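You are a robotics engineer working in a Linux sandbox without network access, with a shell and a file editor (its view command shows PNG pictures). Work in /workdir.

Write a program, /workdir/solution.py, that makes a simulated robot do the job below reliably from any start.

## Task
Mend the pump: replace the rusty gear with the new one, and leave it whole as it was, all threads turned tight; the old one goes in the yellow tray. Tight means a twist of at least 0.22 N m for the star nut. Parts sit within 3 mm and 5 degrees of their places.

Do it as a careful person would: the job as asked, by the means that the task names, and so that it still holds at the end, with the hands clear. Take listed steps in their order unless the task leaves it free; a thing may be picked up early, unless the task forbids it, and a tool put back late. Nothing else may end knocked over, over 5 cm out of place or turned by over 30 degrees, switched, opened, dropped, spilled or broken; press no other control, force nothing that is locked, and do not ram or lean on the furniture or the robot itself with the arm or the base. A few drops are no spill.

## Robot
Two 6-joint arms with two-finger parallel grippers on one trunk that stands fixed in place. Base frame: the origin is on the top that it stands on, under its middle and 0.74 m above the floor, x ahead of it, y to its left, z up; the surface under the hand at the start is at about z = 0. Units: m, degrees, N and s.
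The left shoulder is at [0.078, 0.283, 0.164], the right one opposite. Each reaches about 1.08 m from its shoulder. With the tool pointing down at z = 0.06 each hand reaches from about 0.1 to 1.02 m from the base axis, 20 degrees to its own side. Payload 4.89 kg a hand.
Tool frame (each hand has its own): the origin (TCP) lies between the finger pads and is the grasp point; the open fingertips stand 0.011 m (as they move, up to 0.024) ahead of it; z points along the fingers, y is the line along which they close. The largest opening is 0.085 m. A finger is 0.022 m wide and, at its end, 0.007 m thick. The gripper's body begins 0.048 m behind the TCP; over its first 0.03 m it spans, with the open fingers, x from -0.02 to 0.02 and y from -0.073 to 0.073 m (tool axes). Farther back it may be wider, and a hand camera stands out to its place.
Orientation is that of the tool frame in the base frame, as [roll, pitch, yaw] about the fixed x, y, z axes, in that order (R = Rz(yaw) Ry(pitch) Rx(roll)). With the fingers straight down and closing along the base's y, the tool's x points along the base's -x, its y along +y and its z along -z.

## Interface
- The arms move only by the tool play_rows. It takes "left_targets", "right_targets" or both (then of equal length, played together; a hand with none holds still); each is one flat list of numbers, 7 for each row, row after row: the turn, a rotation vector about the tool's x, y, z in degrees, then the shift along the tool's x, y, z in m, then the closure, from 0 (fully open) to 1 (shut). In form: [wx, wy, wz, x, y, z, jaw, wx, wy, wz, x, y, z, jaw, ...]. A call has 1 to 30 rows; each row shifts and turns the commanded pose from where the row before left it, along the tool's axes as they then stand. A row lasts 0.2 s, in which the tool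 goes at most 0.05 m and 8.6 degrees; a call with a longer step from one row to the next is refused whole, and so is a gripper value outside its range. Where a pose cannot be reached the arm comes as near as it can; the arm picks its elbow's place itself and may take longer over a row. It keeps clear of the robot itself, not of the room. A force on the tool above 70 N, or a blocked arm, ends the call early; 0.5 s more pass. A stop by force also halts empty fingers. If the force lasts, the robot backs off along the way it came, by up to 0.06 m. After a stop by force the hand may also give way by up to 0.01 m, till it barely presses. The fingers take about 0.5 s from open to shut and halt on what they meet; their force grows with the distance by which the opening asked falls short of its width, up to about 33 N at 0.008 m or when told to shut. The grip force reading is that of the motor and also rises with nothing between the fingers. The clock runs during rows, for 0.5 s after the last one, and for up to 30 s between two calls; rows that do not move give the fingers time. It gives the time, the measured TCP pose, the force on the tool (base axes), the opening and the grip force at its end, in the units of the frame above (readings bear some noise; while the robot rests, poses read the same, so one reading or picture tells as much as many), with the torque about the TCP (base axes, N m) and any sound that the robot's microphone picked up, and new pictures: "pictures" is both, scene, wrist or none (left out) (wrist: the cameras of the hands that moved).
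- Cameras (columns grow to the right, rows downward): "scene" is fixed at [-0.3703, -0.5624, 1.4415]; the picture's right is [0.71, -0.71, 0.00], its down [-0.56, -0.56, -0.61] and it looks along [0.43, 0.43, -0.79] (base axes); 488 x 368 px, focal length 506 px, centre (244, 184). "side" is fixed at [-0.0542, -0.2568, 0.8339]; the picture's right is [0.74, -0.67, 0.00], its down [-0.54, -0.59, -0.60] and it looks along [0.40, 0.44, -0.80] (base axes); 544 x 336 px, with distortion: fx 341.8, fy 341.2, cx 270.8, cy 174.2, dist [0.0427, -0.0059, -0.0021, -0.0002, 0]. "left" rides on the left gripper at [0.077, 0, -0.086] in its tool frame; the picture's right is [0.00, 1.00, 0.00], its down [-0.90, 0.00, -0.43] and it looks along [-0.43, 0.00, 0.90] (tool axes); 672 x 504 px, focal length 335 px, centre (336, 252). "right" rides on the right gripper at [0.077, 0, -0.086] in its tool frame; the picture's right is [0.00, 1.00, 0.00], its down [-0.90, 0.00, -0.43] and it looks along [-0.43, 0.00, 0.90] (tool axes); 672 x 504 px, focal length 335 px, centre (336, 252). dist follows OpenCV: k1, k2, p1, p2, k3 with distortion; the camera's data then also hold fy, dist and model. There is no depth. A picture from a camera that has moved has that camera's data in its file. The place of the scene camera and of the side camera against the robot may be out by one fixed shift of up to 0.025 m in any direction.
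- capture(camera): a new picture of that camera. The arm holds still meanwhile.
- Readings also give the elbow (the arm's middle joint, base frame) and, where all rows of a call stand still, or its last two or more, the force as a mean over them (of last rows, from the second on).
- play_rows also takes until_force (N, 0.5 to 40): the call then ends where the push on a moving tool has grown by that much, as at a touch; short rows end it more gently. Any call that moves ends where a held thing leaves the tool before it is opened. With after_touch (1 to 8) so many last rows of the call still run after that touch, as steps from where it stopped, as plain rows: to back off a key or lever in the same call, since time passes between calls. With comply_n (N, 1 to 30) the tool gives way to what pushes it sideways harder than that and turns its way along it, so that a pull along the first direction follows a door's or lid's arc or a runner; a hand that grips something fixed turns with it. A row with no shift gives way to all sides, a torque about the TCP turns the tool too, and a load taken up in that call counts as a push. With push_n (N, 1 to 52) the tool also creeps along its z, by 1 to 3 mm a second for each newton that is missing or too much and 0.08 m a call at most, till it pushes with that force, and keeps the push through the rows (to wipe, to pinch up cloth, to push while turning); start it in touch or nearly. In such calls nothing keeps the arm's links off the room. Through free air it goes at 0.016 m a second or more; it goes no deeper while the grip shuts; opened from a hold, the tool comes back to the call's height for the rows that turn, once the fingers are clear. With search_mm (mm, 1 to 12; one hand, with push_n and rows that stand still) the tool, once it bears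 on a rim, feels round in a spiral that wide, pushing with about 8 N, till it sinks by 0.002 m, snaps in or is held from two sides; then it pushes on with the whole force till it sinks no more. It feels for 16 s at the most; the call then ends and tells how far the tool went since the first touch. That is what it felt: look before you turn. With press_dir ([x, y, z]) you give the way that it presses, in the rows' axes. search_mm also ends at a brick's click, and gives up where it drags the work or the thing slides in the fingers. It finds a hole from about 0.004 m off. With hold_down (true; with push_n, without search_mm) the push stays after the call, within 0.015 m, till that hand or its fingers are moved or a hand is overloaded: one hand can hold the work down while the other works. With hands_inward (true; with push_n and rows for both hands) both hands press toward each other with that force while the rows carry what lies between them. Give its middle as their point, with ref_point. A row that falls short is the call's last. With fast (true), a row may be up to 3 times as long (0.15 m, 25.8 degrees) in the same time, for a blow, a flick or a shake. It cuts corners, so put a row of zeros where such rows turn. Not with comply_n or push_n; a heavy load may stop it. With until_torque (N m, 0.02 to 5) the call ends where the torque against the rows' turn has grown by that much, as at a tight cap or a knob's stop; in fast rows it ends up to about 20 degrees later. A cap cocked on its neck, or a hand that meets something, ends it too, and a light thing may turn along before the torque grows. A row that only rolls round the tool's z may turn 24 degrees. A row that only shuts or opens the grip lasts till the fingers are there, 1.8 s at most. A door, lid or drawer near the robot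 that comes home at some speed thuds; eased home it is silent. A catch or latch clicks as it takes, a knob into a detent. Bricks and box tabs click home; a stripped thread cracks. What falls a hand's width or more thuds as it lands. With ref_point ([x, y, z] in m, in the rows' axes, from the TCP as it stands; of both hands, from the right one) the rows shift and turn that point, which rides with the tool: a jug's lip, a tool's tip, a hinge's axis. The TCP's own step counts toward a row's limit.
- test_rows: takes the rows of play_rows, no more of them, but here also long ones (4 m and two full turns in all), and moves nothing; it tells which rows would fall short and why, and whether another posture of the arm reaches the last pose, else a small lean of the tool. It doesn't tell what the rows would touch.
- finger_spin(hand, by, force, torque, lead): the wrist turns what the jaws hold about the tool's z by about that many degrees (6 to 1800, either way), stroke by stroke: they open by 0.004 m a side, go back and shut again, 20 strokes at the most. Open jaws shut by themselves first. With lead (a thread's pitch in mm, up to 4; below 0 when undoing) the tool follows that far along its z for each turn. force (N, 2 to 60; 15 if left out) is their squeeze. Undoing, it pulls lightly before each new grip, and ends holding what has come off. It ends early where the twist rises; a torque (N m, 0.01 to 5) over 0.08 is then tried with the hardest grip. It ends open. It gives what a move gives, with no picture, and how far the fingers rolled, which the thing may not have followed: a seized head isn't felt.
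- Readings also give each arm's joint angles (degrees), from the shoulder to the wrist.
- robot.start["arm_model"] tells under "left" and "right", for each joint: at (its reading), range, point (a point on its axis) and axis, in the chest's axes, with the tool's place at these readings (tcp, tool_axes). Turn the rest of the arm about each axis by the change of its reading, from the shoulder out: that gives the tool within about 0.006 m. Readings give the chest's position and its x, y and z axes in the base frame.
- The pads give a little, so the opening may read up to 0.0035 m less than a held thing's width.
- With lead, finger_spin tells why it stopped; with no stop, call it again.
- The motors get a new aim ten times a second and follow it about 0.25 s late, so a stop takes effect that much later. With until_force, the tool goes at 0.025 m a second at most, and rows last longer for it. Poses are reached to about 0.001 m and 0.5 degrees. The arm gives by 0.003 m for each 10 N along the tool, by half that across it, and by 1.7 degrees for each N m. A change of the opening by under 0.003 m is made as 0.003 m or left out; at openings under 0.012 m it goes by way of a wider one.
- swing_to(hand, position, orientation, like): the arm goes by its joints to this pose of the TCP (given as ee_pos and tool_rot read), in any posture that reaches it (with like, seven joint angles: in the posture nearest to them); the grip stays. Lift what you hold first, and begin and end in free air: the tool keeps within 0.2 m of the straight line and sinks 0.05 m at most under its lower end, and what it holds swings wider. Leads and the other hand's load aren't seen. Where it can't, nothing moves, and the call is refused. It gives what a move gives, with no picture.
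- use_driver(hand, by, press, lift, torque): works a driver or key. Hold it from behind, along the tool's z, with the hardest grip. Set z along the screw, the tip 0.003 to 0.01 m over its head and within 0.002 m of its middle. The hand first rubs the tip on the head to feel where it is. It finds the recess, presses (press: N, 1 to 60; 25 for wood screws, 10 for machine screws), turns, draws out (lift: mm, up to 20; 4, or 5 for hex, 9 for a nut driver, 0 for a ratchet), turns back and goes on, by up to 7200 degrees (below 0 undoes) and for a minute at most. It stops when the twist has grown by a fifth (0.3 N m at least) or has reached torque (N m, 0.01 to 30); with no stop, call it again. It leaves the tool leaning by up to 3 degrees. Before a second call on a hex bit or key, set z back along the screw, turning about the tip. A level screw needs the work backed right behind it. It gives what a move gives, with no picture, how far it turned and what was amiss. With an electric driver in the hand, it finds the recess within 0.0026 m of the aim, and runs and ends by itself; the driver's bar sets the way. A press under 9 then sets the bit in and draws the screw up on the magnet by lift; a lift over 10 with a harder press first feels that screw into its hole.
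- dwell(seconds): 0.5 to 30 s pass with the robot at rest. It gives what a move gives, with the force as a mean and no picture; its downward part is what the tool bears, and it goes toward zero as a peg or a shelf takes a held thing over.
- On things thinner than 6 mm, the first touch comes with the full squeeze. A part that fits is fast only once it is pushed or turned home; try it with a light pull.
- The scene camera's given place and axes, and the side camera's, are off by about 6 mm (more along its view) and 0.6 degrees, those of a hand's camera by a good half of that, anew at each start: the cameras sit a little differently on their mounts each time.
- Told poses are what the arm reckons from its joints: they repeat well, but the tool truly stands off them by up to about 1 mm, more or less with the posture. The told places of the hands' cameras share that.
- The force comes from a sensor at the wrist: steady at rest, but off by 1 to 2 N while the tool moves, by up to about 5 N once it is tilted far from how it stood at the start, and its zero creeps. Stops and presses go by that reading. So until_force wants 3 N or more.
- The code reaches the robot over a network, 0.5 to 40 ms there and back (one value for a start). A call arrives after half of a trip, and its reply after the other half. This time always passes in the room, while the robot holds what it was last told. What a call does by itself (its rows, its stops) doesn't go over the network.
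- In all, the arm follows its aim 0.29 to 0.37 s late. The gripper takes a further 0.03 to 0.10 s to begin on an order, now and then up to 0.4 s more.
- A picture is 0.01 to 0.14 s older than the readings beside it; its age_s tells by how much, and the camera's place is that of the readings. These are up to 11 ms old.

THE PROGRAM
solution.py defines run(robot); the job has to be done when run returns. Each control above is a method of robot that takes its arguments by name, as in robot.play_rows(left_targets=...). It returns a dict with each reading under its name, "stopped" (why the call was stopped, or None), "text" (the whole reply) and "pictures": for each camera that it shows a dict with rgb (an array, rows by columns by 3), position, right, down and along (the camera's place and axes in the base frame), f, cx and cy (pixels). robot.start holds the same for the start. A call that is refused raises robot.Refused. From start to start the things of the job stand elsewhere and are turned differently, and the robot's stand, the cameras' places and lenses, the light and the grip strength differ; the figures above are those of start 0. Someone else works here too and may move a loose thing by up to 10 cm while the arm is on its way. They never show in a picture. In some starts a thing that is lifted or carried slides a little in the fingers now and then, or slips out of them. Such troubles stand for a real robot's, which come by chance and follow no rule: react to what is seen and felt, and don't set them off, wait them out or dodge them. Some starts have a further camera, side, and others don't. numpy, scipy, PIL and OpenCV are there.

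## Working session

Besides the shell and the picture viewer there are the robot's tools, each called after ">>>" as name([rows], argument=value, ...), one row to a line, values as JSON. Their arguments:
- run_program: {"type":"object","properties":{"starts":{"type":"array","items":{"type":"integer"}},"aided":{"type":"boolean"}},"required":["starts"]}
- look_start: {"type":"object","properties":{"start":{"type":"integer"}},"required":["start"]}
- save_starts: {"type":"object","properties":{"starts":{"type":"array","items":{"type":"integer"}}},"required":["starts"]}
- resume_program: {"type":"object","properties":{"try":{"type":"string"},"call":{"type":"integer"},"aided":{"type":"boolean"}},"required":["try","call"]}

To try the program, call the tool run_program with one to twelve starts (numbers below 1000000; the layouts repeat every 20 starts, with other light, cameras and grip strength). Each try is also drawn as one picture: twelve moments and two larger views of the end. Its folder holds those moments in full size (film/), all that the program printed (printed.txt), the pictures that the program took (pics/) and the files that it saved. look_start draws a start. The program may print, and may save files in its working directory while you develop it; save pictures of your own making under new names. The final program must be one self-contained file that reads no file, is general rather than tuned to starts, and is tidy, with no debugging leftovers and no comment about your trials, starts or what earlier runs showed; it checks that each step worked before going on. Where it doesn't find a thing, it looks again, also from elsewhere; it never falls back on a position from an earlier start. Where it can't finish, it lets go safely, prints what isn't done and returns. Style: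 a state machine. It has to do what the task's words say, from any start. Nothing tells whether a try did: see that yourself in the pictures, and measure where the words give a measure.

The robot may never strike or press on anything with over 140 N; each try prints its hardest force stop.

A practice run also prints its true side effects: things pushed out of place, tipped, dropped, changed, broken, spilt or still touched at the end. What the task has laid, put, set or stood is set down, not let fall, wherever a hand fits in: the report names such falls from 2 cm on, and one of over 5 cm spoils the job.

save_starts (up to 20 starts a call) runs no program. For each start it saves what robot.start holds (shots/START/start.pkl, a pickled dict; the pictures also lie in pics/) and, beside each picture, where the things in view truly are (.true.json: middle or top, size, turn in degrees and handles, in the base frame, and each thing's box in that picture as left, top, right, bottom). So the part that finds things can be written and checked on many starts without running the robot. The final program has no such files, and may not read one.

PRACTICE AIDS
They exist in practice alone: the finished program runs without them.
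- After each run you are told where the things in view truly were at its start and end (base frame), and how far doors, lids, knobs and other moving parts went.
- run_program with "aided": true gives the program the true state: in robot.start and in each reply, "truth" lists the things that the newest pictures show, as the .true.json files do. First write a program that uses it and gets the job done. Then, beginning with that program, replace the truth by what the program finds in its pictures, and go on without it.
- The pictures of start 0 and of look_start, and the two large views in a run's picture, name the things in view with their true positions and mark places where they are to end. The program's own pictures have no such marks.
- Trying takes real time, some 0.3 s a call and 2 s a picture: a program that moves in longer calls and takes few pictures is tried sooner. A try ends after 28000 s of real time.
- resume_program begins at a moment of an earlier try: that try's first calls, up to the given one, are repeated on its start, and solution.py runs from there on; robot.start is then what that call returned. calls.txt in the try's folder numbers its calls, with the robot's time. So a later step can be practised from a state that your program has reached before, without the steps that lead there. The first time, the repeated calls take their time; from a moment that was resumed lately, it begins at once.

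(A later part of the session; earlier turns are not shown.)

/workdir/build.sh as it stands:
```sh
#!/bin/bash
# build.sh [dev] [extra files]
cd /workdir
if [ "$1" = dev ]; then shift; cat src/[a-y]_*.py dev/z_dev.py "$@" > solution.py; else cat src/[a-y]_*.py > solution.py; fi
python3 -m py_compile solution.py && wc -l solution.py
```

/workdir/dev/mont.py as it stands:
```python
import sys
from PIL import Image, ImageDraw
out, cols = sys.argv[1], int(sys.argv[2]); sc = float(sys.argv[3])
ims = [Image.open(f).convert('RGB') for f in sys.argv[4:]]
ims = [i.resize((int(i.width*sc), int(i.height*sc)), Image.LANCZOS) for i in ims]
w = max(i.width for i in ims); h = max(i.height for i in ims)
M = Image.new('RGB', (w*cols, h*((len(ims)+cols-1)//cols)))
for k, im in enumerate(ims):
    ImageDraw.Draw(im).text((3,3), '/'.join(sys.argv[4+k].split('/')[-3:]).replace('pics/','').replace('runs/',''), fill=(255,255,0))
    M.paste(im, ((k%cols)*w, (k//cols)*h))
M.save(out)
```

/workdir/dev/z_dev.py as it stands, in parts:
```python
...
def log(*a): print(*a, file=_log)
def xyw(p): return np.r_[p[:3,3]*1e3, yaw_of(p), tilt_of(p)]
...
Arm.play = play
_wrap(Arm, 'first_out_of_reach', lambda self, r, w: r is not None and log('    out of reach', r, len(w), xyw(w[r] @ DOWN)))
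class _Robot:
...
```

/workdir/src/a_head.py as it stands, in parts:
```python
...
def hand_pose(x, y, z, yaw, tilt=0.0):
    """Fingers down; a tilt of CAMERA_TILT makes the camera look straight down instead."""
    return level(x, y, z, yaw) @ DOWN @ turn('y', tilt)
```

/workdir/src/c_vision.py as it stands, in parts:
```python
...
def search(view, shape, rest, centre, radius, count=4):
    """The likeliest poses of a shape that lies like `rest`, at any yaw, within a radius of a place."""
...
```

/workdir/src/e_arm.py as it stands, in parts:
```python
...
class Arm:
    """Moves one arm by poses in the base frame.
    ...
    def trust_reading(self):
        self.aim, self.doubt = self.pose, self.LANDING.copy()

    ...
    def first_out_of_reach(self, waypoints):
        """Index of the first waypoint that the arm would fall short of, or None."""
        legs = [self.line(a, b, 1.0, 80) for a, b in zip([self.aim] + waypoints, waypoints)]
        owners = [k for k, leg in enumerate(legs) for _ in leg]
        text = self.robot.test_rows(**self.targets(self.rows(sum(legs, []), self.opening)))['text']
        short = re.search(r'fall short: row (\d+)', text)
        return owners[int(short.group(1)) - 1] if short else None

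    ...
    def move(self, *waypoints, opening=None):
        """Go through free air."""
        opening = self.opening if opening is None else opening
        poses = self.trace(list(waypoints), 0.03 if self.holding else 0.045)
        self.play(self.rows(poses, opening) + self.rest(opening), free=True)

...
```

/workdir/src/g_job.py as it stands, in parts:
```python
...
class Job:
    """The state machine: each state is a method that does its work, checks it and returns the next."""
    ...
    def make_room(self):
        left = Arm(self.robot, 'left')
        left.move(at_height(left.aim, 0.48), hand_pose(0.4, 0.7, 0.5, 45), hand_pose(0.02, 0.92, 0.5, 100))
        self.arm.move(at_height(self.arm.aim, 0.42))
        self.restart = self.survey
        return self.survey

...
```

>>> run_program(starts=[0,2,3,4,5,6], aided=true)

```text
start 0: the program ran to its end; ended at 782 s after 421 calls; force stops 0; side effects: none; picture: runs/014_start0/film.png
truly, at the start (base frame, m): drive gear middle [0.245, 0.118, 0.063], turned -90.0 degrees; new gear middle [0.128, 0.132, 0.02], turned -24.0 degrees; bearing plate middle [0.245, 0.1, 0.055], turned -90.0 degrees; pump cover middle [0.245, 0.1, 0.069], turned -90.0 degrees; star nut middle [0.245, 0.151, 0.089], turned -90.0 degrees; star nut middle [0.245, 0.049, 0.089], turned -90.0 degrees; repair tool box lid middle [0.589, -0.33, 0.167], turned to -0.0 degrees (shut 0.0, open 105.0); leaflet middle [0.499, 0.195, 0.133], turned -95.0 degrees; repair tool box middle [0.59, -0.33, 0.062], turned -90.0 degrees; worn parts tray middle [0.272, -0.151, 0.013], turned 163.0 degrees
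truly, at the end (base frame, m): drive gear middle [0.245, 0.118, 0.063], turned -89.0 degrees; new gear middle [0.245, 0.082, 0.05], turned -15.0 degrees; bearing plate middle [0.245, 0.099, 0.055], turned -90.0 degrees; pump cover middle [0.245, 0.099, 0.069], turned -90.0 degrees; star nut middle [0.245, 0.151, 0.089], turned -118.0 degrees; star nut middle [0.245, 0.049, 0.089], turned -117.0 degrees; rusty gear middle [0.272, -0.151, 0.024], turned -75.0 degrees; yellow tray top [0.272, -0.151, 0.004], turned 163.0 degrees; worn parts tray middle [0.272, -0.151, 0.013], turned 163.0 degrees; repair tool box lid middle [0.589, -0.33, 0.167], turned to -0.0 degrees (shut 0.0, open 105.0); repair tool box middle [0.59, -0.33, 0.062], turned -90.0 degrees
truly, parts that move: repair tool box lid turns from 0 (shut) to 105 (open) degrees: -0 at the start, -0 to -0 on the way, -0 at the end
The pump is mended and the rusty gear is in the tray.

start 2: the program ran to its end; ended at 453 s after 327 calls; force stops 0; side effects: none; picture: runs/014_start2/film.png
truly, at the start (base frame, m): drive gear middle [0.195, 0.168, 0.063], turned -90.0 degrees; new gear middle [0.05, 0.134, 0.02], turned 25.0 degrees; bearing plate middle [0.195, 0.15, 0.055], turned -90.0 degrees; pump cover middle [0.195, 0.15, 0.069], turned -90.0 degrees; star nut middle [0.195, 0.201, 0.089], turned -90.0 degrees; star nut middle [0.195, 0.099, 0.089], turned -90.0 degrees; yellow tray top [0.215, -0.21, 0.004], turned -90.0 degrees; repair tool box lid middle [0.539, -0.28, 0.167], turned to -0.0 degrees (shut 0.0, open 105.0); repair tool box middle [0.54, -0.28, 0.062], turned -90.0 degrees; leaflet middle [0.436, 0.271, 0.133], turned -98.0 degrees
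truly, at the end (base frame, m): drive gear middle [0.195, 0.168, 0.063], turned -90.0 degrees; new gear middle [0.195, 0.132, 0.05], turned 15.0 degrees; bearing plate middle [0.195, 0.15, 0.055], turned -90.0 degrees; pump cover middle [0.195, 0.315, 0.009], turned 180.0 degrees; star nut middle [0.24, 0.015, 0.011], turned -30.0 degrees; star nut middle [0.15, 0.015, 0.011], turned 150.0 degrees; rusty gear middle [0.239, -0.211, 0.024], turned -74.0 degrees; yellow tray top [0.215, -0.21, 0.004], turned -90.0 degrees; leaflet middle [0.436, 0.271, 0.133], turned -98.0 degrees
truly, parts that move: repair tool box lid turns from 0 (shut) to 105 (open) degrees: -0 at the start, -0 to -0 on the way, -0 at the end
reach: stopped in row 16 (left hand): the arm was blocked (arm near the other arm); the commanded pose is now the measured one
reach: the cover is out of reach
reach: the cover is out of reach
reach: the cover is out of reach
reach: the cover is out of reach
reach: the cover is out of reach
reach: the cover is out of reach
Not done: fit the cover, fit the front star nut, tighten the front star nut, fit the rear star nut, tighten the rear star nut

start 3: the program ran to its end; ended at 935 s after 448 calls; force stops 0; side effects: none; picture: runs/014_start3/film.png
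truly, at the start (base frame, m): drive gear middle [0.195, 0.168, 0.063], turned -90.0 degrees; new gear middle [0.059, 0.118, 0.02], turned -6.0 degrees; bearing plate middle [0.195, 0.15, 0.055], turned -90.0 degrees; pump cover middle [0.195, 0.15, 0.069], turned -90.0 degrees; star nut middle [0.195, 0.201, 0.089], turned -90.0 degrees; star nut middle [0.195, 0.099, 0.089], turned -90.0 degrees; yellow tray top [0.215, -0.21, 0.004], turned -90.0 degrees; repair tool box lid middle [0.539, -0.28, 0.167], turned to -0.0 degrees (shut 0.0, open 105.0); repair tool box middle [0.54, -0.28, 0.062], turned -90.0 degrees; leaflet middle [0.379, 0.161, 0.133], turned -82.0 degrees; worn parts tray middle [0.215, -0.21, 0.013], turned -90.0 degrees
truly, at the end (base frame, m): drive gear middle [0.195, 0.168, 0.063], turned -90.0 degrees; new gear middle [0.059, 0.118, 0.02], turned -6.0 degrees; bearing plate middle [0.195, 0.15, 0.055], turned -90.0 degrees; pump cover middle [0.06, 0.225, 0.009], turned -45.0 degrees; star nut middle [0.135, 0.285, 0.011], turned -30.0 degrees; star nut middle [0.15, 0.015, 0.011], turned -30.0 degrees; yellow tray top [0.215, -0.21, 0.004], turned -90.0 degrees; repair tool box lid middle [0.539, -0.28, 0.167], turned to -0.0 degrees (shut 0.0, open 105.0); repair tool box middle [0.54, -0.28, 0.062], turned -90.0 degrees
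truly, parts that move: repair tool box lid turns from 0 (shut) to 105 (open) degrees: -0 at the start, -0 to -0 on the way, -0 at the end
lift: the bearing plate slipped out of the fingers
find: the bearing plate is not to be found
find: the bearing plate is not to be found
find: the bearing plate is not to be found
find: the bearing plate is not to be found
find: the bearing plate is not to be found
find: the bearing plate is not to be found
Not done: take off the bearing plate, discard the rusty gear, fit the new gear, fit the bearing plate, fit the cover, fit the front star nut, tighten the front star nut, fit the rear star nut, tighten the rear star nut

start 4: the program ran to its end; ended at 812 s after 439 calls; force stops 0; side effects: none; picture: runs/014_start4/film.png
truly, at the start (base frame, m): drive gear middle [0.245, 0.118, 0.063], turned -90.0 degrees; new gear middle [0.368, 0.074, 0.02], turned -41.0 degrees; bearing plate middle [0.245, 0.1, 0.055], turned -90.0 degrees; pump cover middle [0.245, 0.1, 0.069], turned -90.0 degrees; star nut middle [0.245, 0.151, 0.089], turned -90.0 degrees; star nut middle [0.245, 0.049, 0.089], turned -90.0 degrees; yellow tray top [0.301, -0.129, 0.004], turned -82.0 degrees; repair tool box lid middle [0.589, -0.33, 0.167], turned to -0.0 degrees (shut 0.0, open 105.0); repair tool box middle [0.59, -0.33, 0.062], turned -90.0 degrees; leaflet middle [0.525, 0.19, 0.133], turned -92.0 degrees; worn parts tray middle [0.301, -0.129, 0.013], turned -82.0 degrees
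truly, at the end (base frame, m): drive gear middle [0.245, 0.118, 0.063], turned -90.0 degrees; new gear middle [0.245, 0.082, 0.05], turned 15.0 degrees; bearing plate middle [0.245, 0.1, 0.055], turned -90.0 degrees; pump cover middle [0.245, 0.101, 0.069], turned -90.0 degrees; star nut middle [0.245, 0.151, 0.089], turned 64.0 degrees; star nut middle [0.245, 0.049, 0.089], turned 60.0 degrees; rusty gear middle [0.3, -0.13, 0.024], turned -75.0 degrees; yellow tray top [0.301, -0.129, 0.004], turned -81.0 degrees; worn parts tray middle [0.301, -0.129, 0.013], turned -81.0 degrees; repair tool box lid middle [0.589, -0.33, 0.167], turned to -0.0 degrees (shut 0.0, open 105.0); repair tool box middle [0.59, -0.33, 0.062], turned -90.0 degrees; leaflet middle [0.525, 0.19, 0.133], turned -92.0 degrees
truly, parts that move: repair tool box lid turns from 0 (shut) to 105 (open) degrees: -0 at the start, -0 to -0 on the way, -0 at the end
run_down: the rear star nut is not between the fingers
The pump is mended and the rusty gear is in the tray.

start 5: the program ran to its end; ended at 432 s after 290 calls; force stops 0; side effects: none; picture: runs/014_start5/film.png
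truly, at the start (base frame, m): drive gear middle [0.245, 0.118, 0.063], turned -90.0 degrees; new gear middle [0.324, 0.175, 0.02], turned -46.0 degrees; bearing plate middle [0.245, 0.1, 0.055], turned -90.0 degrees; pump cover middle [0.245, 0.1, 0.069], turned -90.0 degrees; star nut middle [0.245, 0.151, 0.089], turned -90.0 degrees; star nut middle [0.245, 0.049, 0.089], turned -90.0 degrees; leaflet middle [0.535, 0.106, 0.133], turned -97.0 degrees; repair tool box lid middle [0.589, -0.33, 0.167], turned to -0.0 degrees (shut 0.0, open 105.0); worn parts tray middle [0.24, -0.089, 0.013], turned -53.0 degrees; repair tool box middle [0.59, -0.33, 0.062], turned -90.0 degrees
truly, at the end (base frame, m): drive gear middle [0.245, 0.118, 0.063], turned -90.0 degrees; new gear middle [0.245, 0.082, 0.05], turned -45.0 degrees; bearing plate middle [0.094, 0.265, 0.005], turned -135.0 degrees; pump cover middle [0.289, 0.325, 0.009], turned -45.0 degrees; star nut middle [0.245, 0.251, 0.011], turned -76.0 degrees; star nut middle [0.155, 0.205, 0.011], turned 150.0 degrees; worn parts tray middle [0.24, -0.089, 0.013], turned -53.0 degrees
truly, parts that move: repair tool box lid turns from 0 (shut) to 105 (open) degrees: -0 at the start, -0 to -0 on the way, -0 at the end
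grasp: the fingers did not close on the bearing plate as they should
reach: the bearing plate is out of reach
reach: the bearing plate is out of reach
reach: the bearing plate is out of reach
reach: the bearing plate is out of reach
reach: the bearing plate is out of reach
reach: the bearing plate is out of reach
Not done: fit the bearing plate, fit the cover, fit the front star nut, tighten the front star nut, fit the rear star nut, tighten the rear star nut

start 6: the program ran to its end; ended at 757 s after 424 calls; force stops 0; side effects: none; picture: runs/014_start6/film.png
truly, at the start (base frame, m): drive gear middle [0.295, 0.118, 0.063], turned -90.0 degrees; new gear middle [0.421, 0.122, 0.02], turned -130.0 degrees; bearing plate middle [0.295, 0.1, 0.055], turned -90.0 degrees; pump cover middle [0.295, 0.1, 0.069], turned -90.0 degrees; star nut middle [0.295, 0.151, 0.089], turned -90.0 degrees; star nut middle [0.295, 0.049, 0.089], turned -90.0 degrees; yellow tray top [0.325, -0.129, 0.004], turned -32.0 degrees; repair tool box lid middle [0.639, -0.33, 0.167], turned to -0.0 degrees (shut 0.0, open 105.0); leaflet middle [0.585, 0.107, 0.133], turned -93.0 degrees; repair tool box middle [0.64, -0.33, 0.062], turned -90.0 degrees; worn parts tray middle [0.325, -0.129, 0.013], turned -32.0 degrees
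truly, at the end (base frame, m): drive gear middle [0.295, 0.118, 0.063], turned -90.0 degrees; new gear middle [0.295, 0.082, 0.05], turned -105.0 degrees; bearing plate middle [0.296, 0.1, 0.055], turned -90.0 degrees; pump cover middle [0.295, 0.1, 0.069], turned -90.0 degrees; star nut middle [0.295, 0.151, 0.089], turned -121.0 degrees; star nut middle [0.295, 0.049, 0.089], turned 61.0 degrees; rusty gear middle [0.327, -0.131, 0.024], turned -75.0 degrees; yellow tray top [0.325, -0.129, 0.004], turned -32.0 degrees; worn parts tray middle [0.325, -0.129, 0.013], turned -32.0 degrees; repair tool box lid middle [0.639, -0.33, 0.167], turned to -0.0 degrees (shut 0.0, open 105.0); leaflet middle [0.585, 0.107, 0.133], turned -93.0 degrees; repair tool box middle [0.64, -0.33, 0.062], turned -90.0 degrees
truly, parts that move: repair tool box lid turns from 0 (shut) to 105 (open) degrees: -0 at the start, -0 to -0 on the way, -0 at the end
The pump is mended and the rusty gear is in the tray.
```

```bash
cd /workdir; for s in 2 3 5 4; do echo "--- $s"; grep -m1 -B12 -A9 '^!!' runs/014_start$s/log.txt | cut -c1-170; done
```

```text
--- 2
    play 1  [195.  151.2  71.2  90.3   0.2] e [-0.   0.5 -0. ] F [ 0.2 -0.2 -0.1] Mz 0.01 w 75.7  
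    play 3  [195.2 151.2 128.8  90.3   0.2] e [0.1 0.4 0.1] F [ 0.2  0.3 -0.3] Mz -0.02 w 75.7  
  look 37 [195.2 151.2 128.8  90.3   0.2] w 75.7
    see_in_pump bearing plate True [195.  150.   50.1 -89.7   0. ] 0.72 true [0.195, 0.15, 0.055] -90.0 0
== find ('fit', 'cover')  clock 421 real 746 cpu 33 call 241
    play 7  [195.2 315.1 169.3  89.8   0. ] e [-0.  -0.2 -0.5] F [ 0.1 -1.   0.1] Mz 0.01 w 75.7  
  look 38 [195.2 315.1 169.3  89.8   0. ] w 75.7
    shows_at cover True [ 195.2  315.2    0.1 -180.     0. ] 0.92 true [0.195, 0.315, 0.009] 180.0 0
    sight cover True [ 195.2  315.2    0.1 -180.     0. ] 0.92 true [0.195, 0.315, 0.009] 180.0 0
== reach ('fit', 'cover')  clock 423 real 751 cpu 34 call 244
    out of reach 1 4 [195.2 315.2 169.8   0.    0. ]
    play 19  [195.4 316.2 235.2   1.2   0. ] e [0. 0. 0.] F [ 0.4 -0.1 -0.8] Mz 0.02 w 81.5 row 16 (left hand): the arm was blocked (arm near the other arm) 
!!  Setback stopped in row 16 (left hand): the arm was blocked (arm near the other arm); the commanded pose is now the measured one [195.4 316.2 235.2   0.  180. ]
== recover ('fit', 'cover')  clock 427 real 757 cpu 34 call 247
    play 2  [195.6 316.1 239.7   1.3   0.1] e [ 0.1 -0.1 -0.2] F [-0.1 -0.3 -0.8] Mz -0.01 w 81.5  
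    play 1  [195.6 316.1 239.6   1.3   0.1] e [ 0.1 -0.1 -0.3] F [-0.2 -0.2 -0.5] Mz 0.00 w 84.6  
== find ('fit', 'cover')  clock 429 real 759 cpu 34 call 249
    play 16  [195.2 315.1 170.1  90.    0.1] e [-0.  -0.   0.1] F [ 0.2 -1.   0.2] Mz 0.02 w 84.6  
  look 39 [195.2 315.1 170.1  90.    0.1] w 84.6
    shows_at cover True [195.1 315.2   0.1 180.    0. ] 0.92 true [0.195, 0.315, 0.009] 180.0 0
    sight cover True [195.1 315.2   0.1 180.    0. ] 0.92 true [0.195, 0.315, 0.009] 180.0 0
== reach ('fit', 'cover')  clock 433 real 765 cpu 34 call 252
--- 3
    sight cover True [ 60.  225.   -0.3 -45.1   0. ] 0.89 true [0.06, 0.225, 0.009] -45.0 0
== find ('take off', 'bearing plate')  clock 327 real 578 cpu 30 call 173
    play 9  [194.5 149.8 159.8  90.1   0.1] e [-0.4  0.  -0.1] F [-0.2  0.2 -0.1] Mz 0.02 w 84.9  
  look 19 [194.5 149.8 159.8  90.1   0.1] w 84.9
    see_in_pump bearing plate True [195.  149.7  49.8 -89.9   0. ] 0.74 true [0.195, 0.15, 0.055] -90.0 0
== reach ('take off', 'bearing plate')  clock 330 real 584 cpu 30 call 176
    play 2  [194.7 150.1 121.2  90.1   0.1] e [-0.3  0.3  0.5] F [0.3 0.3 0.3] Mz 0.02 w 81.7  
== grasp ('take off', 'bearing plate')  clock 331 real 586 cpu 30 call 178
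    play 13 {'until_force': 5} [194.6 149.8  70.3  90.1   0.1] e [-0.4  0.1 -0.2] F [ 0.1 -0.1  0.3] Mz 0.00 w 81.7  
    play 1  [194.7 149.9  70.5  90.1   0.2] e [-0.3  0.2 -0. ] F [0.7 1.3 0.2] Mz 0.02 w 58.0  
== lift ('take off', 'bearing plate')  clock 336 real 594 cpu 30 call 180
    play 11 {'until_force': 25} [194.9 149.8 121.9  90.1   0.1] e [0. 0. 0.] F [ 0.1 -0.2 -0.2] Mz 0.01 w 12.9 row 11 (right hand): the held thing left the tool; the comm
!!  Slipped  [194.9 149.8 121.9  90.1 179.9]
== recover ('take off', 'bearing plate')  clock 339 real 600 cpu 30 call 181
    play 1  [195.  149.9 121.9  90.1   0.1] e [0.1 0.1 0. ] F [ 0.  -0.2  0.2] Mz 0.01 w 30.8  
    play 2  [194.9 149.6 138.1  90.1   0.1] e [ 0.  -0.1  0. ] F [ 0.4 -0.1 -0.3] Mz -0.01 w 30.8  
    play 1  [194.9 149.6 137.9  90.1   0.1] e [ 0.  -0.1 -0.2] F [ 0.5  0.  -0.3] Mz -0.01 w 84.4  
== find ('take off', 'bearing plate')  clock 343 real 605 cpu 30 call 184
    play 2  [195.  149.7 169.6  90.1   0.1] e [-0.1  0.1 -0.3] F [ 0.1  0.  -0.6] Mz 0.01 w 84.4  
  look 20 [195.  149.7 169.6  90.1   0.1] w 84.4
    shows_at bearing plate False [195.2 149.6  -0.2 -89.9   0.1] 0.07 true [0.195, 0.15, 0.055] -90.0 0
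    sight bearing plate False [195.2 149.6  -0.2 -89.9   0.1] 0.07 true [0.195, 0.15, 0.055] -90.0 0
--- 5
    sight bearing plate True [  94.9  264.1   -0.3 -135.     0. ] 0.95 true [0.094, 0.265, 0.005] -135.0 0
== reach ('fit', 'bearing plate')  clock 398 real 657 cpu 36 call 226
    play 11  [ 95.3 264.6  70.6  45.2   0.2] e [0.3 0.3 0.1] F [0.2 0.5 0.4] Mz 0.01 w 81.6  
== grasp ('fit', 'bearing plate')  clock 401 real 661 cpu 36 call 228
  look 33 [ 95.3 264.6  70.6  45.2   0.2] w 81.6
    shows_at bearing plate True [  94.7  264.6   -0.5 -135.     0. ] 0.95 true [0.094, 0.265, 0.005] -135.0 0
    play 2  [ 95.4 264.5  65.7  45.2   0.2] e [ 0.5 -0.1  0.3] F [-0.1  0.7  0.6] Mz 0.01 w 81.6  
    play 12 {'until_force': 5} [ 94.8 264.4  43.5  45.2   0.2] e [ 0.1 -0.2 23.2] F [0.2 0.4 0.6] Mz 0.01 w 81.6  
  look 34 [ 94.8 264.4  43.5  45.2   0.2] w 81.6
    shows_at bearing plate True [  94.7  264.3   -0.5 -135.     0.1] 0.94 true [0.094, 0.265, 0.005] -135.0 0
    play 1  [ 94.8 264.4  44.   45.2   0.2] e [ 0.1 -0.2 23.7] F [0.1 0.6 0.2] Mz 0.01 w 0.0  
    play 1  [ 94.8 264.4  43.9  45.2   0.2] e [ 0.1 -0.2 23.6] F [0.  0.7 0.3] Mz 0.00 w 81.6  
!!  Setback the fingers did not close on the bearing plate as they should [ 94.8 264.4  43.9  45.2 179.8]
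== recover ('fit', 'bearing plate')  clock 408 real 671 cpu 36 call 234
    play 4  [ 94.8 264.3 149.8  45.2   0.2] e [0. 0. 0.] F [ 0.2  0.5 -0.3] Mz -0.03 w 81.6  
    play 1  [ 94.7 264.3 149.8  45.2   0.2] e [-0.1  0.   0. ] F [ 0.3  0.6 -0.5] Mz -0.02 w 84.4  
== find ('fit', 'bearing plate')  clock 410 real 673 cpu 36 call 236
    play 9  [ 94.5 264.8 170.4  90.    0.3] e [-0.1  0.2  0.2] F [-0.1  0.3  0.3] Mz -0.01 w 84.8  
  look 35 [ 94.5 264.8 170.4  90.    0.3] w 84.8
    shows_at bearing plate True [  94.5  264.5   -0.6 -134.9    0.1] 0.95 true [0.094, 0.265, 0.005] -135.0 0
    sight bearing plate True [  94.5  264.5   -0.6 -134.9    0.1] 0.95 true [0.094, 0.265, 0.005] -135.0 0
== reach ('fit', 'bearing plate')  clock 413 real 677 cpu 37 call 239
--- 4
    play 8 {'until_torque': 0.08} [245.1 151.  117.4  29.8   0.1] e [ 0.3 -0.1 -0.6] F [ 2.4 -2.8  0.5] Mz 0.07 w 35.7  
    play 10  [ 244.7  151.2  118.  -150.1    0.2] e [-0.1  0.1 -0.5] F [0.  0.  0.1] Mz 0.02 w 53.1  
    play 2  [ 245.   151.   118.2 -150.1    0.2] e [ 0.2 -0.1 -0.5] F [ 2.5 -3.2  0.1] Mz 0.02 w 35.7  
    play 23 {'until_torque': 0.08} [245.  150.9 117.5  29.9   0.1] e [ 0.2 -0.2 -0.5] F [ 0.  -0.1 -0.1] Mz 0.02 w 35.7  
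    play 10  [ 244.6  151.4  119.3 -150.1    0.2] e [-0.2  0.2  0.5] F [-0.2  0.1  0.2] Mz 0.00 w 53.1  
    play 2  [ 244.8  151.1  119.6 -150.1    0.1] e [-0.  -0.   0.9] F [-0.4 -0.5  2.7] Mz 0.01 w 35.7  
    play 23 {'until_torque': 0.08} [245.  151.2 118.9  29.8   0.1] e [0.2 0.1 0.9] F [0.7 0.2 0.4] Mz 0.04 w 35.7  
    play 10  [ 245.3  151.3  118.8 -150.2    0.1] e [0.4 0.1 0.1] F [-0.5  0.2  0.3] Mz 0.02 w 53.1  
    play 2  [ 245.3  151.3  119.  -150.2    0.1] e [0.5 0.2 0.3] F [-0.4  0.3  0.4] Mz 0.02 w 35.7  
    play 23 {'until_torque': 0.08} [245.2 151.2 118.4  29.8   0.1] e [0.4 0.1 0.4] F [ 0.4  0.6 -3.1] Mz 0.04 w 35.7  
    play 10  [ 244.8  150.9  120.6 -150.2    0. ] e [-0.  -0.2  1.5] F [-0.1  0.2  0.1] Mz 0.00 w 53.1  
    play 2  [ 244.1  152.6  124.2 -150.2    0.3] e [-0.7  1.5  5.5] F [-2.8  1.7  9.4] Mz -0.01 w 0.0  
!!  Setback the rear star nut is not between the fingers [244.1 152.6 124.2  -7.1 179.7]
== recover ('tighten', 'rear star nut')  clock 764 real 1368 cpu 43 call 404
    play 1  [ 244.1  152.7  124.5 -150.2    0.3] e [-0.7  1.6  5.8] F [-0.7 -0.5  5.4] Mz 0.00 w 18.1  
    play 2  [ 244.1  150.9  139.5 -150.2    0.3] e [-0.1 -0.   0.1] F [0.  0.2 0. ] Mz 0.00 w 18.1  
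    play 1  [ 244.1  150.9  139.5 -150.2    0.3] e [-0.1 -0.   0.1] F [0.1 0.  0.1] Mz -0.01 w 84.4  
== find ('tighten', 'rear star nut')  clock 769 real 1377 cpu 43 call 407
    play 18  [244.1 151.1 159.5  89.7   0.1] e [-0.4 -0.  -0.3] F [-0.3 -0.3  0.3] Mz 0.00 w 84.4  
  look 57 [244.1 151.1 159.5  89.7   0.1] w 84.4
    see_in_pump rear star nut True [244.8 151.1  78.4 -86.9   0. ] 0.84 true [0.245, 0.151, 0.089] 93.0 0
== reach_for_nut ('tighten', 'rear star nut')  clock 774 real 1384 cpu 44 call 410
```

```bash
cd /workdir; for s in 0 4 6; do grep -A16 '== tighten' runs/014_start$s/log.txt | awk '/==/{printf "\n%s %s %s %s: ",$2,$3,$4,$5} /play/{for(i=1;i<=NF;i++) if($i=="Mz") printf "%s/%s ",$(i+1),$(i+3)}'; done; echo; python3 dev/mont.py v/m.png 2 0.9 runs/014_start2/film/*end* 2>/dev/null || ls runs/014_start2/film
```

```text
tighten ('tighten', 'front star: 0.00/53.1 0.01/35.7 0.11/35.7 0.16/35.7 0.14/35.7 0.29/35.7 0.32/35.7 0.37/35.7 0.41/35.7 0.54/35.7 0.00/53.6 -0.01/53.6 
find ('fit', 'rear star: 0.00/53.6 
tighten ('tighten', 'rear star: -0.02/53.1 -0.01/35.7 0.05/35.7 0.09/35.7 0.13/35.7 0.14/35.7 0.11/35.7 0.23/35.7 0.27/35.7 0.40/35.7 0.38/35.7 0.48/35.7 -0.02/53.1 -0.03/53.1 
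tighten ('tighten', 'front star: 0.02/53.1 0.03/35.7 0.12/35.7 0.21/35.7 0.00/35.7 0.18/35.7 0.13/35.7 0.43/35.7 0.31/35.7 0.37/35.7 0.45/35.7 0.01/53.6 -0.01/53.6 
find ('fit', 'rear star: 
tighten ('tighten', 'rear star: 0.01/53.1 0.03/35.7 0.13/35.7 0.16/35.7 0.21/35.7 0.24/35.7 0.29/35.7 0.25/35.7 0.42/35.7 0.46/35.7 0.02/53.1 0.00/53.1 
inspect [] clock 802: 0.02/84.4 
tighten ('tighten', 'front star: 0.01/53.2 0.03/35.6 0.12/35.6 0.13/35.6 0.20/35.6 0.24/35.6 0.12/35.6 0.27/35.6 0.34/35.6 0.38/35.6 0.47/35.6 0.02/53.6 0.01/53.6 
find ('fit', 'rear star: 
tighten ('tighten', 'rear star: 0.02/53.2 0.05/35.6 0.11/35.6 0.12/35.6 0.12/35.6 0.19/35.6 0.23/35.6 0.22/35.6 0.35/35.6 0.38/35.6 0.42/35.6 0.40/35.6 0.59/35.6 0.01/53.2 0.01/53.2 
00_0s.png
01_23s.png
02_47s.png
03_73s.png
04_100s.png
05_129s.png
06_155s.png
07_199s.png
08_250s.png
09_311s.png
10_368s.png
11_453s.png
```

```bash
cd /workdir; cat > dev/sum.py <<'E'
import sys,re,glob
import numpy as np
for d in sys.argv[1:]:
    print('---',d[5:]); st=''; n=0
    for l in open(d+'/log.txt'):
        l=l.rstrip()
        if l.startswith('=='): st=re.sub(r"[(),']|star |bearing ",'',l[3:].split('  clock')[0])+' c'+l.split('call ')[-1]
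        show=False
        if l.startswith('!!') or l.startswith('END') or 'Error' in l or 'push_n' in l: show=True
        if ' False ' in l and 'shows_at' not in l: show=True
        if 'shows_at' in l and ' False ' in l and not st.startswith('find fit new'): show=True
        if 'in hand' in l:
            a,b=[np.array(x.split(),float) for x in re.findall(r'\[([^\]]*)\]',l)]
            if np.abs(a-b)[:3].max()>1.0 or abs(a[4]-b[4])>1 or float(l.split()[2])<0.5: show=True
        m=re.search(r' e \[([^\]]*)\]',l)
        if m and 'F [' in l:
            F=np.array(re.search(r'F \[([^\]]*)\]',l).group(1).replace('-',' -').split(),float)
            e=np.array(m.group(1).replace('-',' -').split(),float)
            if np.abs(F).max()>14 or np.abs(e).max()>4.5: show=True
            if re.search('thud|crack|click|knock',l): show=True
        if show:
            n+=1
            if n<=int(__import__('os').environ.get('N',12)) or l.startswith('END'): print(' ',st,'|',re.sub(r'\s+',' ',l)[:150])
E
N=7 python3 dev/sum.py runs/014_*
```

```text
--- 014_start0
  fit fit plate c233 |  in hand 0.92 [ -0.4 -0. -21.4 180. 0.2] -> [ -0.4 -0. -25. -179.9 0.4]
  inspect [] c411 | END real 1435 cpu 45 clock 782
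--- 014_start2
  reach fit cover c244 | !! Setback stopped in row 16 (left hand): the arm was blocked (arm near the other arm); the commanded pose is now the measured one [195.4 316.2 235.2 
  reach fit cover c252 | !! Setback the cover is out of reach [195.2 315.1 170.1 -90. 179.9]
  reach fit cover c265 | !! Setback the cover is out of reach [195.2 315.1 169.9 -90. 179.9]
  reach fit cover c278 | !! Setback the cover is out of reach [195.2 315.1 169.7 -90. 179.9]
  reach fit cover c291 | !! Setback the cover is out of reach [195.2 315.1 169.8 -90. 179.9]
  reach fit cover c304 | !! Setback the cover is out of reach [195.3 315.4 169.9 -90. 179.9]
  reach fit cover c317 | !! Setback the cover is out of reach [195.4 315.2 169.8 -90. 179.9]
  recover fit cover c325 | END real 821 cpu 36 clock 453
--- 014_start3
  park take off front nut c86 |  in hand 0.78 [ 0.1 0.2 -33.5 -0. 0.3] -> [ 0.6 -0. -29.9 -0.1 0.3]
  lift take off plate c180 | !! Slipped [194.9 149.8 121.9 90.1 179.9]
  find take off plate c184 |  shows_at bearing plate False [195.2 149.6 -0.2 -89.9 0.1] 0.07 true [0.195, 0.15, 0.055] -90.0 0
  find take off plate c184 |  sight bearing plate False [195.2 149.6 -0.2 -89.9 0.1] 0.07 true [0.195, 0.15, 0.055] -90.0 0
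  find take off plate c184 |  shows_at bearing plate False [195.2 149.6 -0.2 -89.9 0.1] 0.09 true [0.195, 0.15, 0.055] -90.0 0
  find take off plate c184 |  sight bearing plate False [195.2 149.6 -0.2 -89.9 0.1] 0.09 true [0.195, 0.15, 0.055] -90.0 0
  find take off plate c184 |  shows_at bearing plate False [195.2 149.6 -0.2 -89.9 0.1] 0.10 true [0.195, 0.15, 0.055] -90.0 0
  recover take off plate c446 | END real 1574 cpu 292 clock 935
--- 014_start4
  park take off rear nut c149 |  in hand 0.78 [ 0.2 -0.1 -33.8 -0. 0.1] -> [ 0.4 0.1 -34.9 -0.1 0.3]
  fit fit new gear c219 |  in hand 0.65 [ 0.5 0.1 -45.9 -0.1 0.2] -> [ -0.2 0.2 -44.6 0.6 0.2]
  run_down tighten rear nut c369 |  play 2 [ 244.1 152.6 124.2 -150.2 0.3] e [-0.7 1.5 5.5] F [-2.8 1.7 9.4] Mz -0.01 w 0.0
  run_down tighten rear nut c369 | !! Setback the rear star nut is not between the fingers [244.1 152.6 124.2 -7.1 179.7]
  recover tighten rear nut c404 |  play 1 [ 244.1 152.7 124.5 -150.2 0.3] e [-0.7 1.6 5.8] F [-0.7 -0.5 5.4] Mz 0.00 w 18.1
  inspect [] c429 | END real 1447 cpu 46 clock 812
--- 014_start5
  grasp fit plate c228 |  play 12 {'until_force': 5} [ 94.8 264.4 43.5 45.2 0.2] e [ 0.1 -0.2 23.2] F [0.2 0.4 0.6] Mz 0.01 w 81.6
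  grasp fit plate c228 |  play 1 [ 94.8 264.4 44. 45.2 0.2] e [ 0.1 -0.2 23.7] F [0.1 0.6 0.2] Mz 0.01 w 0.0
  grasp fit plate c228 |  play 1 [ 94.8 264.4 43.9 45.2 0.2] e [ 0.1 -0.2 23.6] F [0. 0.7 0.3] Mz 0.00 w 81.6
  grasp fit plate c228 | !! Setback the fingers did not close on the bearing plate as they should [ 94.8 264.4 43.9 45.2 179.8]
  reach fit plate c239 | !! Setback the bearing plate is out of reach [ 94.5 264.8 170.4 -90. 179.7]
  reach fit plate c248 | !! Setback the bearing plate is out of reach [ 94.6 264.9 170.2 -127. 179.7]
  reach fit plate c257 | !! Setback the bearing plate is out of reach [ 95.1 264.9 169.6 -143.2 179.8]
  recover fit plate c288 | END real 717 cpu 38 clock 432
--- 014_start6
  inspect [] c414 | END real 1318 cpu 41 clock 757
```

```bash
cd /workdir; cat > dev/x_reach.py <<'E'
def run(robot):
    job = Job(robot); job.make_room(); arm = job.arm
    arm.move(hand_pose(0.3,0.0,0.42,90)); arm.move(hand_pose(0.3,0.0,0.16,90))
    left = Arm(robot,'left'); left.reply = arm.reply; left.trust_reading()
    for tag in 'AB':
        if tag=='B':
            left.move(hand_pose(-0.25,0.85,0.5,130), hand_pose(-0.42,0.6,0.5,160)); log(left.reply['left_joint angles'], left.reply['left_elbow'], xyw(left.pose))
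        log(tag, left.reply['left_joint angles'])
        for x in np.arange(0.4,-0.06,-0.05):
            line=''
            for y in np.arange(0.45,-0.36,-0.05):
                if (tag=='B' and y<0.17) or (x>0.31 and -0.21<y<0.21): line+='      '; continue
                for yaw in (0,45,90,135,180):
                    r=arm.first_out_of_reach([hand_pose(max(x,0.2),y,0.16,90),hand_pose(x,y,0.16,yaw),hand_pose(x,y,0.02,yaw)])
                    line+='.' if r is None else str(r)
                line+=' '
            log('%5.2f'%x,line)
    log('      '+''.join('%-6.2f'%y for y in np.arange(0.45,-0.36,-0.05)))
Arm.first_out_of_reach=_fo
E
sed -i "s/^_wrap(Arm, 'first_out_of_reach'/_fo = Arm.first_out_of_reach\n&/" dev/z_dev.py; ./build.sh dev dev/x_reach.py
```

```text
1528 solution.py
```

>>> run_program(starts=[0], aided=true)

```text
start 0: the program ran to its end; ended at 30 s after 1055 calls; force stops 0; side effects: none; picture: runs/015_start0/film.png
truly, at the start (base frame, m): drive gear middle [0.245, 0.118, 0.063], turned -90.0 degrees; new gear middle [0.128, 0.132, 0.02], turned -24.0 degrees; bearing plate middle [0.245, 0.1, 0.055], turned -90.0 degrees; pump cover middle [0.245, 0.1, 0.069], turned -90.0 degrees; star nut middle [0.245, 0.151, 0.089], turned -90.0 degrees; star nut middle [0.245, 0.049, 0.089], turned -90.0 degrees; repair tool box lid middle [0.589, -0.33, 0.167], turned to -0.0 degrees (shut 0.0, open 105.0); leaflet middle [0.499, 0.195, 0.133], turned -95.0 degrees; repair tool box middle [0.59, -0.33, 0.062], turned -90.0 degrees; worn parts tray middle [0.272, -0.151, 0.013], turned 163.0 degrees
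truly, at the end (base frame, m): drive gear middle [0.245, 0.118, 0.063], turned -90.0 degrees; new gear middle [0.128, 0.132, 0.02], turned -24.0 degrees; bearing plate middle [0.245, 0.1, 0.055], turned -90.0 degrees; pump cover middle [0.245, 0.1, 0.069], turned -90.0 degrees; star nut middle [0.245, 0.151, 0.089], turned -90.0 degrees; star nut middle [0.245, 0.049, 0.089], turned -90.0 degrees; worn parts tray middle [0.272, -0.151, 0.013], turned 163.0 degrees; leaflet middle [0.499, 0.195, 0.133], turned -95.0 degrees; repair tool box lid middle [0.589, -0.33, 0.167], turned to -0.0 degrees (shut 0.0, open 105.0)
truly, parts that move: repair tool box lid turns from 0 (shut) to 105 (open) degrees: -0 at the start, -0 to -0 on the way, -0 at the end
```

```bash
cd /workdir; cat runs/015_start0/log.txt | cut -c1-130
```

```text
== make_room ('take off', 'front star nut')  clock 0 real 2 cpu 3 call 0
    play 23  [ 20.4 921.2 500.   99.9   0.1] e [-0.2  0.3  0. ] F [0.6 0.6 0. ] Mz 0.00 w 85.3  
    play 4  [558.6 -50.6 420.1  -0.    0. ] e [-0.   0.1  0. ] F [ 0.5 -0.3 -0.8] Mz -0.02 w 85.3  
    play 13  [300.   -0.6 420.1  90.    0.3] e [ 0.1 -0.2  0.2] F [ 0.6 -0.8 -0.4] Mz 0.00 w 85.3  
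    play 7  [299.9   0.3 159.9  89.9   0.2] e [-0.1  0.2 -0. ] F [ 0.2 -0.5  0.2] Mz 0.00 w 85.3  
A [-110.0, 3.2, 0.0, 63.8, 67.0, 90.0, -10.1]
 0.40 00000 ..... ..... ..... .....                                                       ..... ....2 ..... 
 0.35 00000 2.... ..... ..... .....                                                       ..... ....2 ..... 
 0.30 00000 00000 ..... ..... ..... ..... ..... ..... ..... ..... ..... ..... ..... ..... ..... ..... 22222 
 0.25 00000 00000 11211 ..... ..... ..... ..... ..... ..... ..... ..... ..... ..... ..... ..... 22222 11221 
 0.20 00000 00000 00000 ..... ..... ..... ..... ..... ..... ..... ..... ..... ..... ..... 22222 00000 00000 
 0.15 00000 00000 00000 11..2 ..... ..... ..... ..... ..... ..... ..... ..... ..... 22222 22112 00000 00000 
 0.10 00000 00000 00000 11221 ..... ..... ..... ..... ..... 2.2.. ..... ..... ..... 22222 22111 00000 00000 
 0.05 00000 00000 00000 12211 2...2 ..... ..... ..... 21212 12122 21222 ..... ..... 22222 11111 00000 00000 
 0.00 00000 00000 00000 1..11 ..... ..... 22222 22222 11211 11111 11211 2...2 ..... 22222 11111 00000 00000 
-0.05 00000 00000 00000 1..11 ..... ..... 11111 11111 11111 11111 11111 ..... ..... 22222 11111 00000 00000 
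    play 15  [-393.5  637.7  500.8  155.6    0.2] e [0. 0. 0.] F [-0.4  0.3 -0.2] Mz 0.00 w 85.3  
[-169.7, 3.4, 0.0, 63.3, 66.6, 90.1, -14.1] [0.036, 0.4309, 0.5878] [-393.5  637.7  500.8  102.5  179.8]
B [-169.7, 3.4, 0.0, 63.3, 66.6, 90.1, -14.1]
 0.40 00000 ..... ..... ..... .....                                                                         
 0.35 00000 ..... ..... ..... .....                                                                         
 0.30 00000 ..... ..... ..... ..... .....                                                                   
 0.25 ..... ..... ..... ..... ..... .....                                                                   
 0.20 00000 00000 222.. ..... ..... .....                                                                   
 0.15 00000 00000 11121 22..2 ..... .....                                                                   
 0.10 00000 00000 11111 11221 ..... .....                                                                   
 0.05 00000 00000 11111 12221 2...2 .....                                                                   
 0.00 00000 00000 11111 1..11 ..... .....                                                                   
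-0.05 00000 00000 11111 1..21 ..... .....                                                                   
      0.45  0.40  0.35  0.30  0.25  0.20  0.15  0.10  0.05  0.00  -0.05 -0.10 -0.15 -0.20 -0.25 -0.30 -0.35 
```

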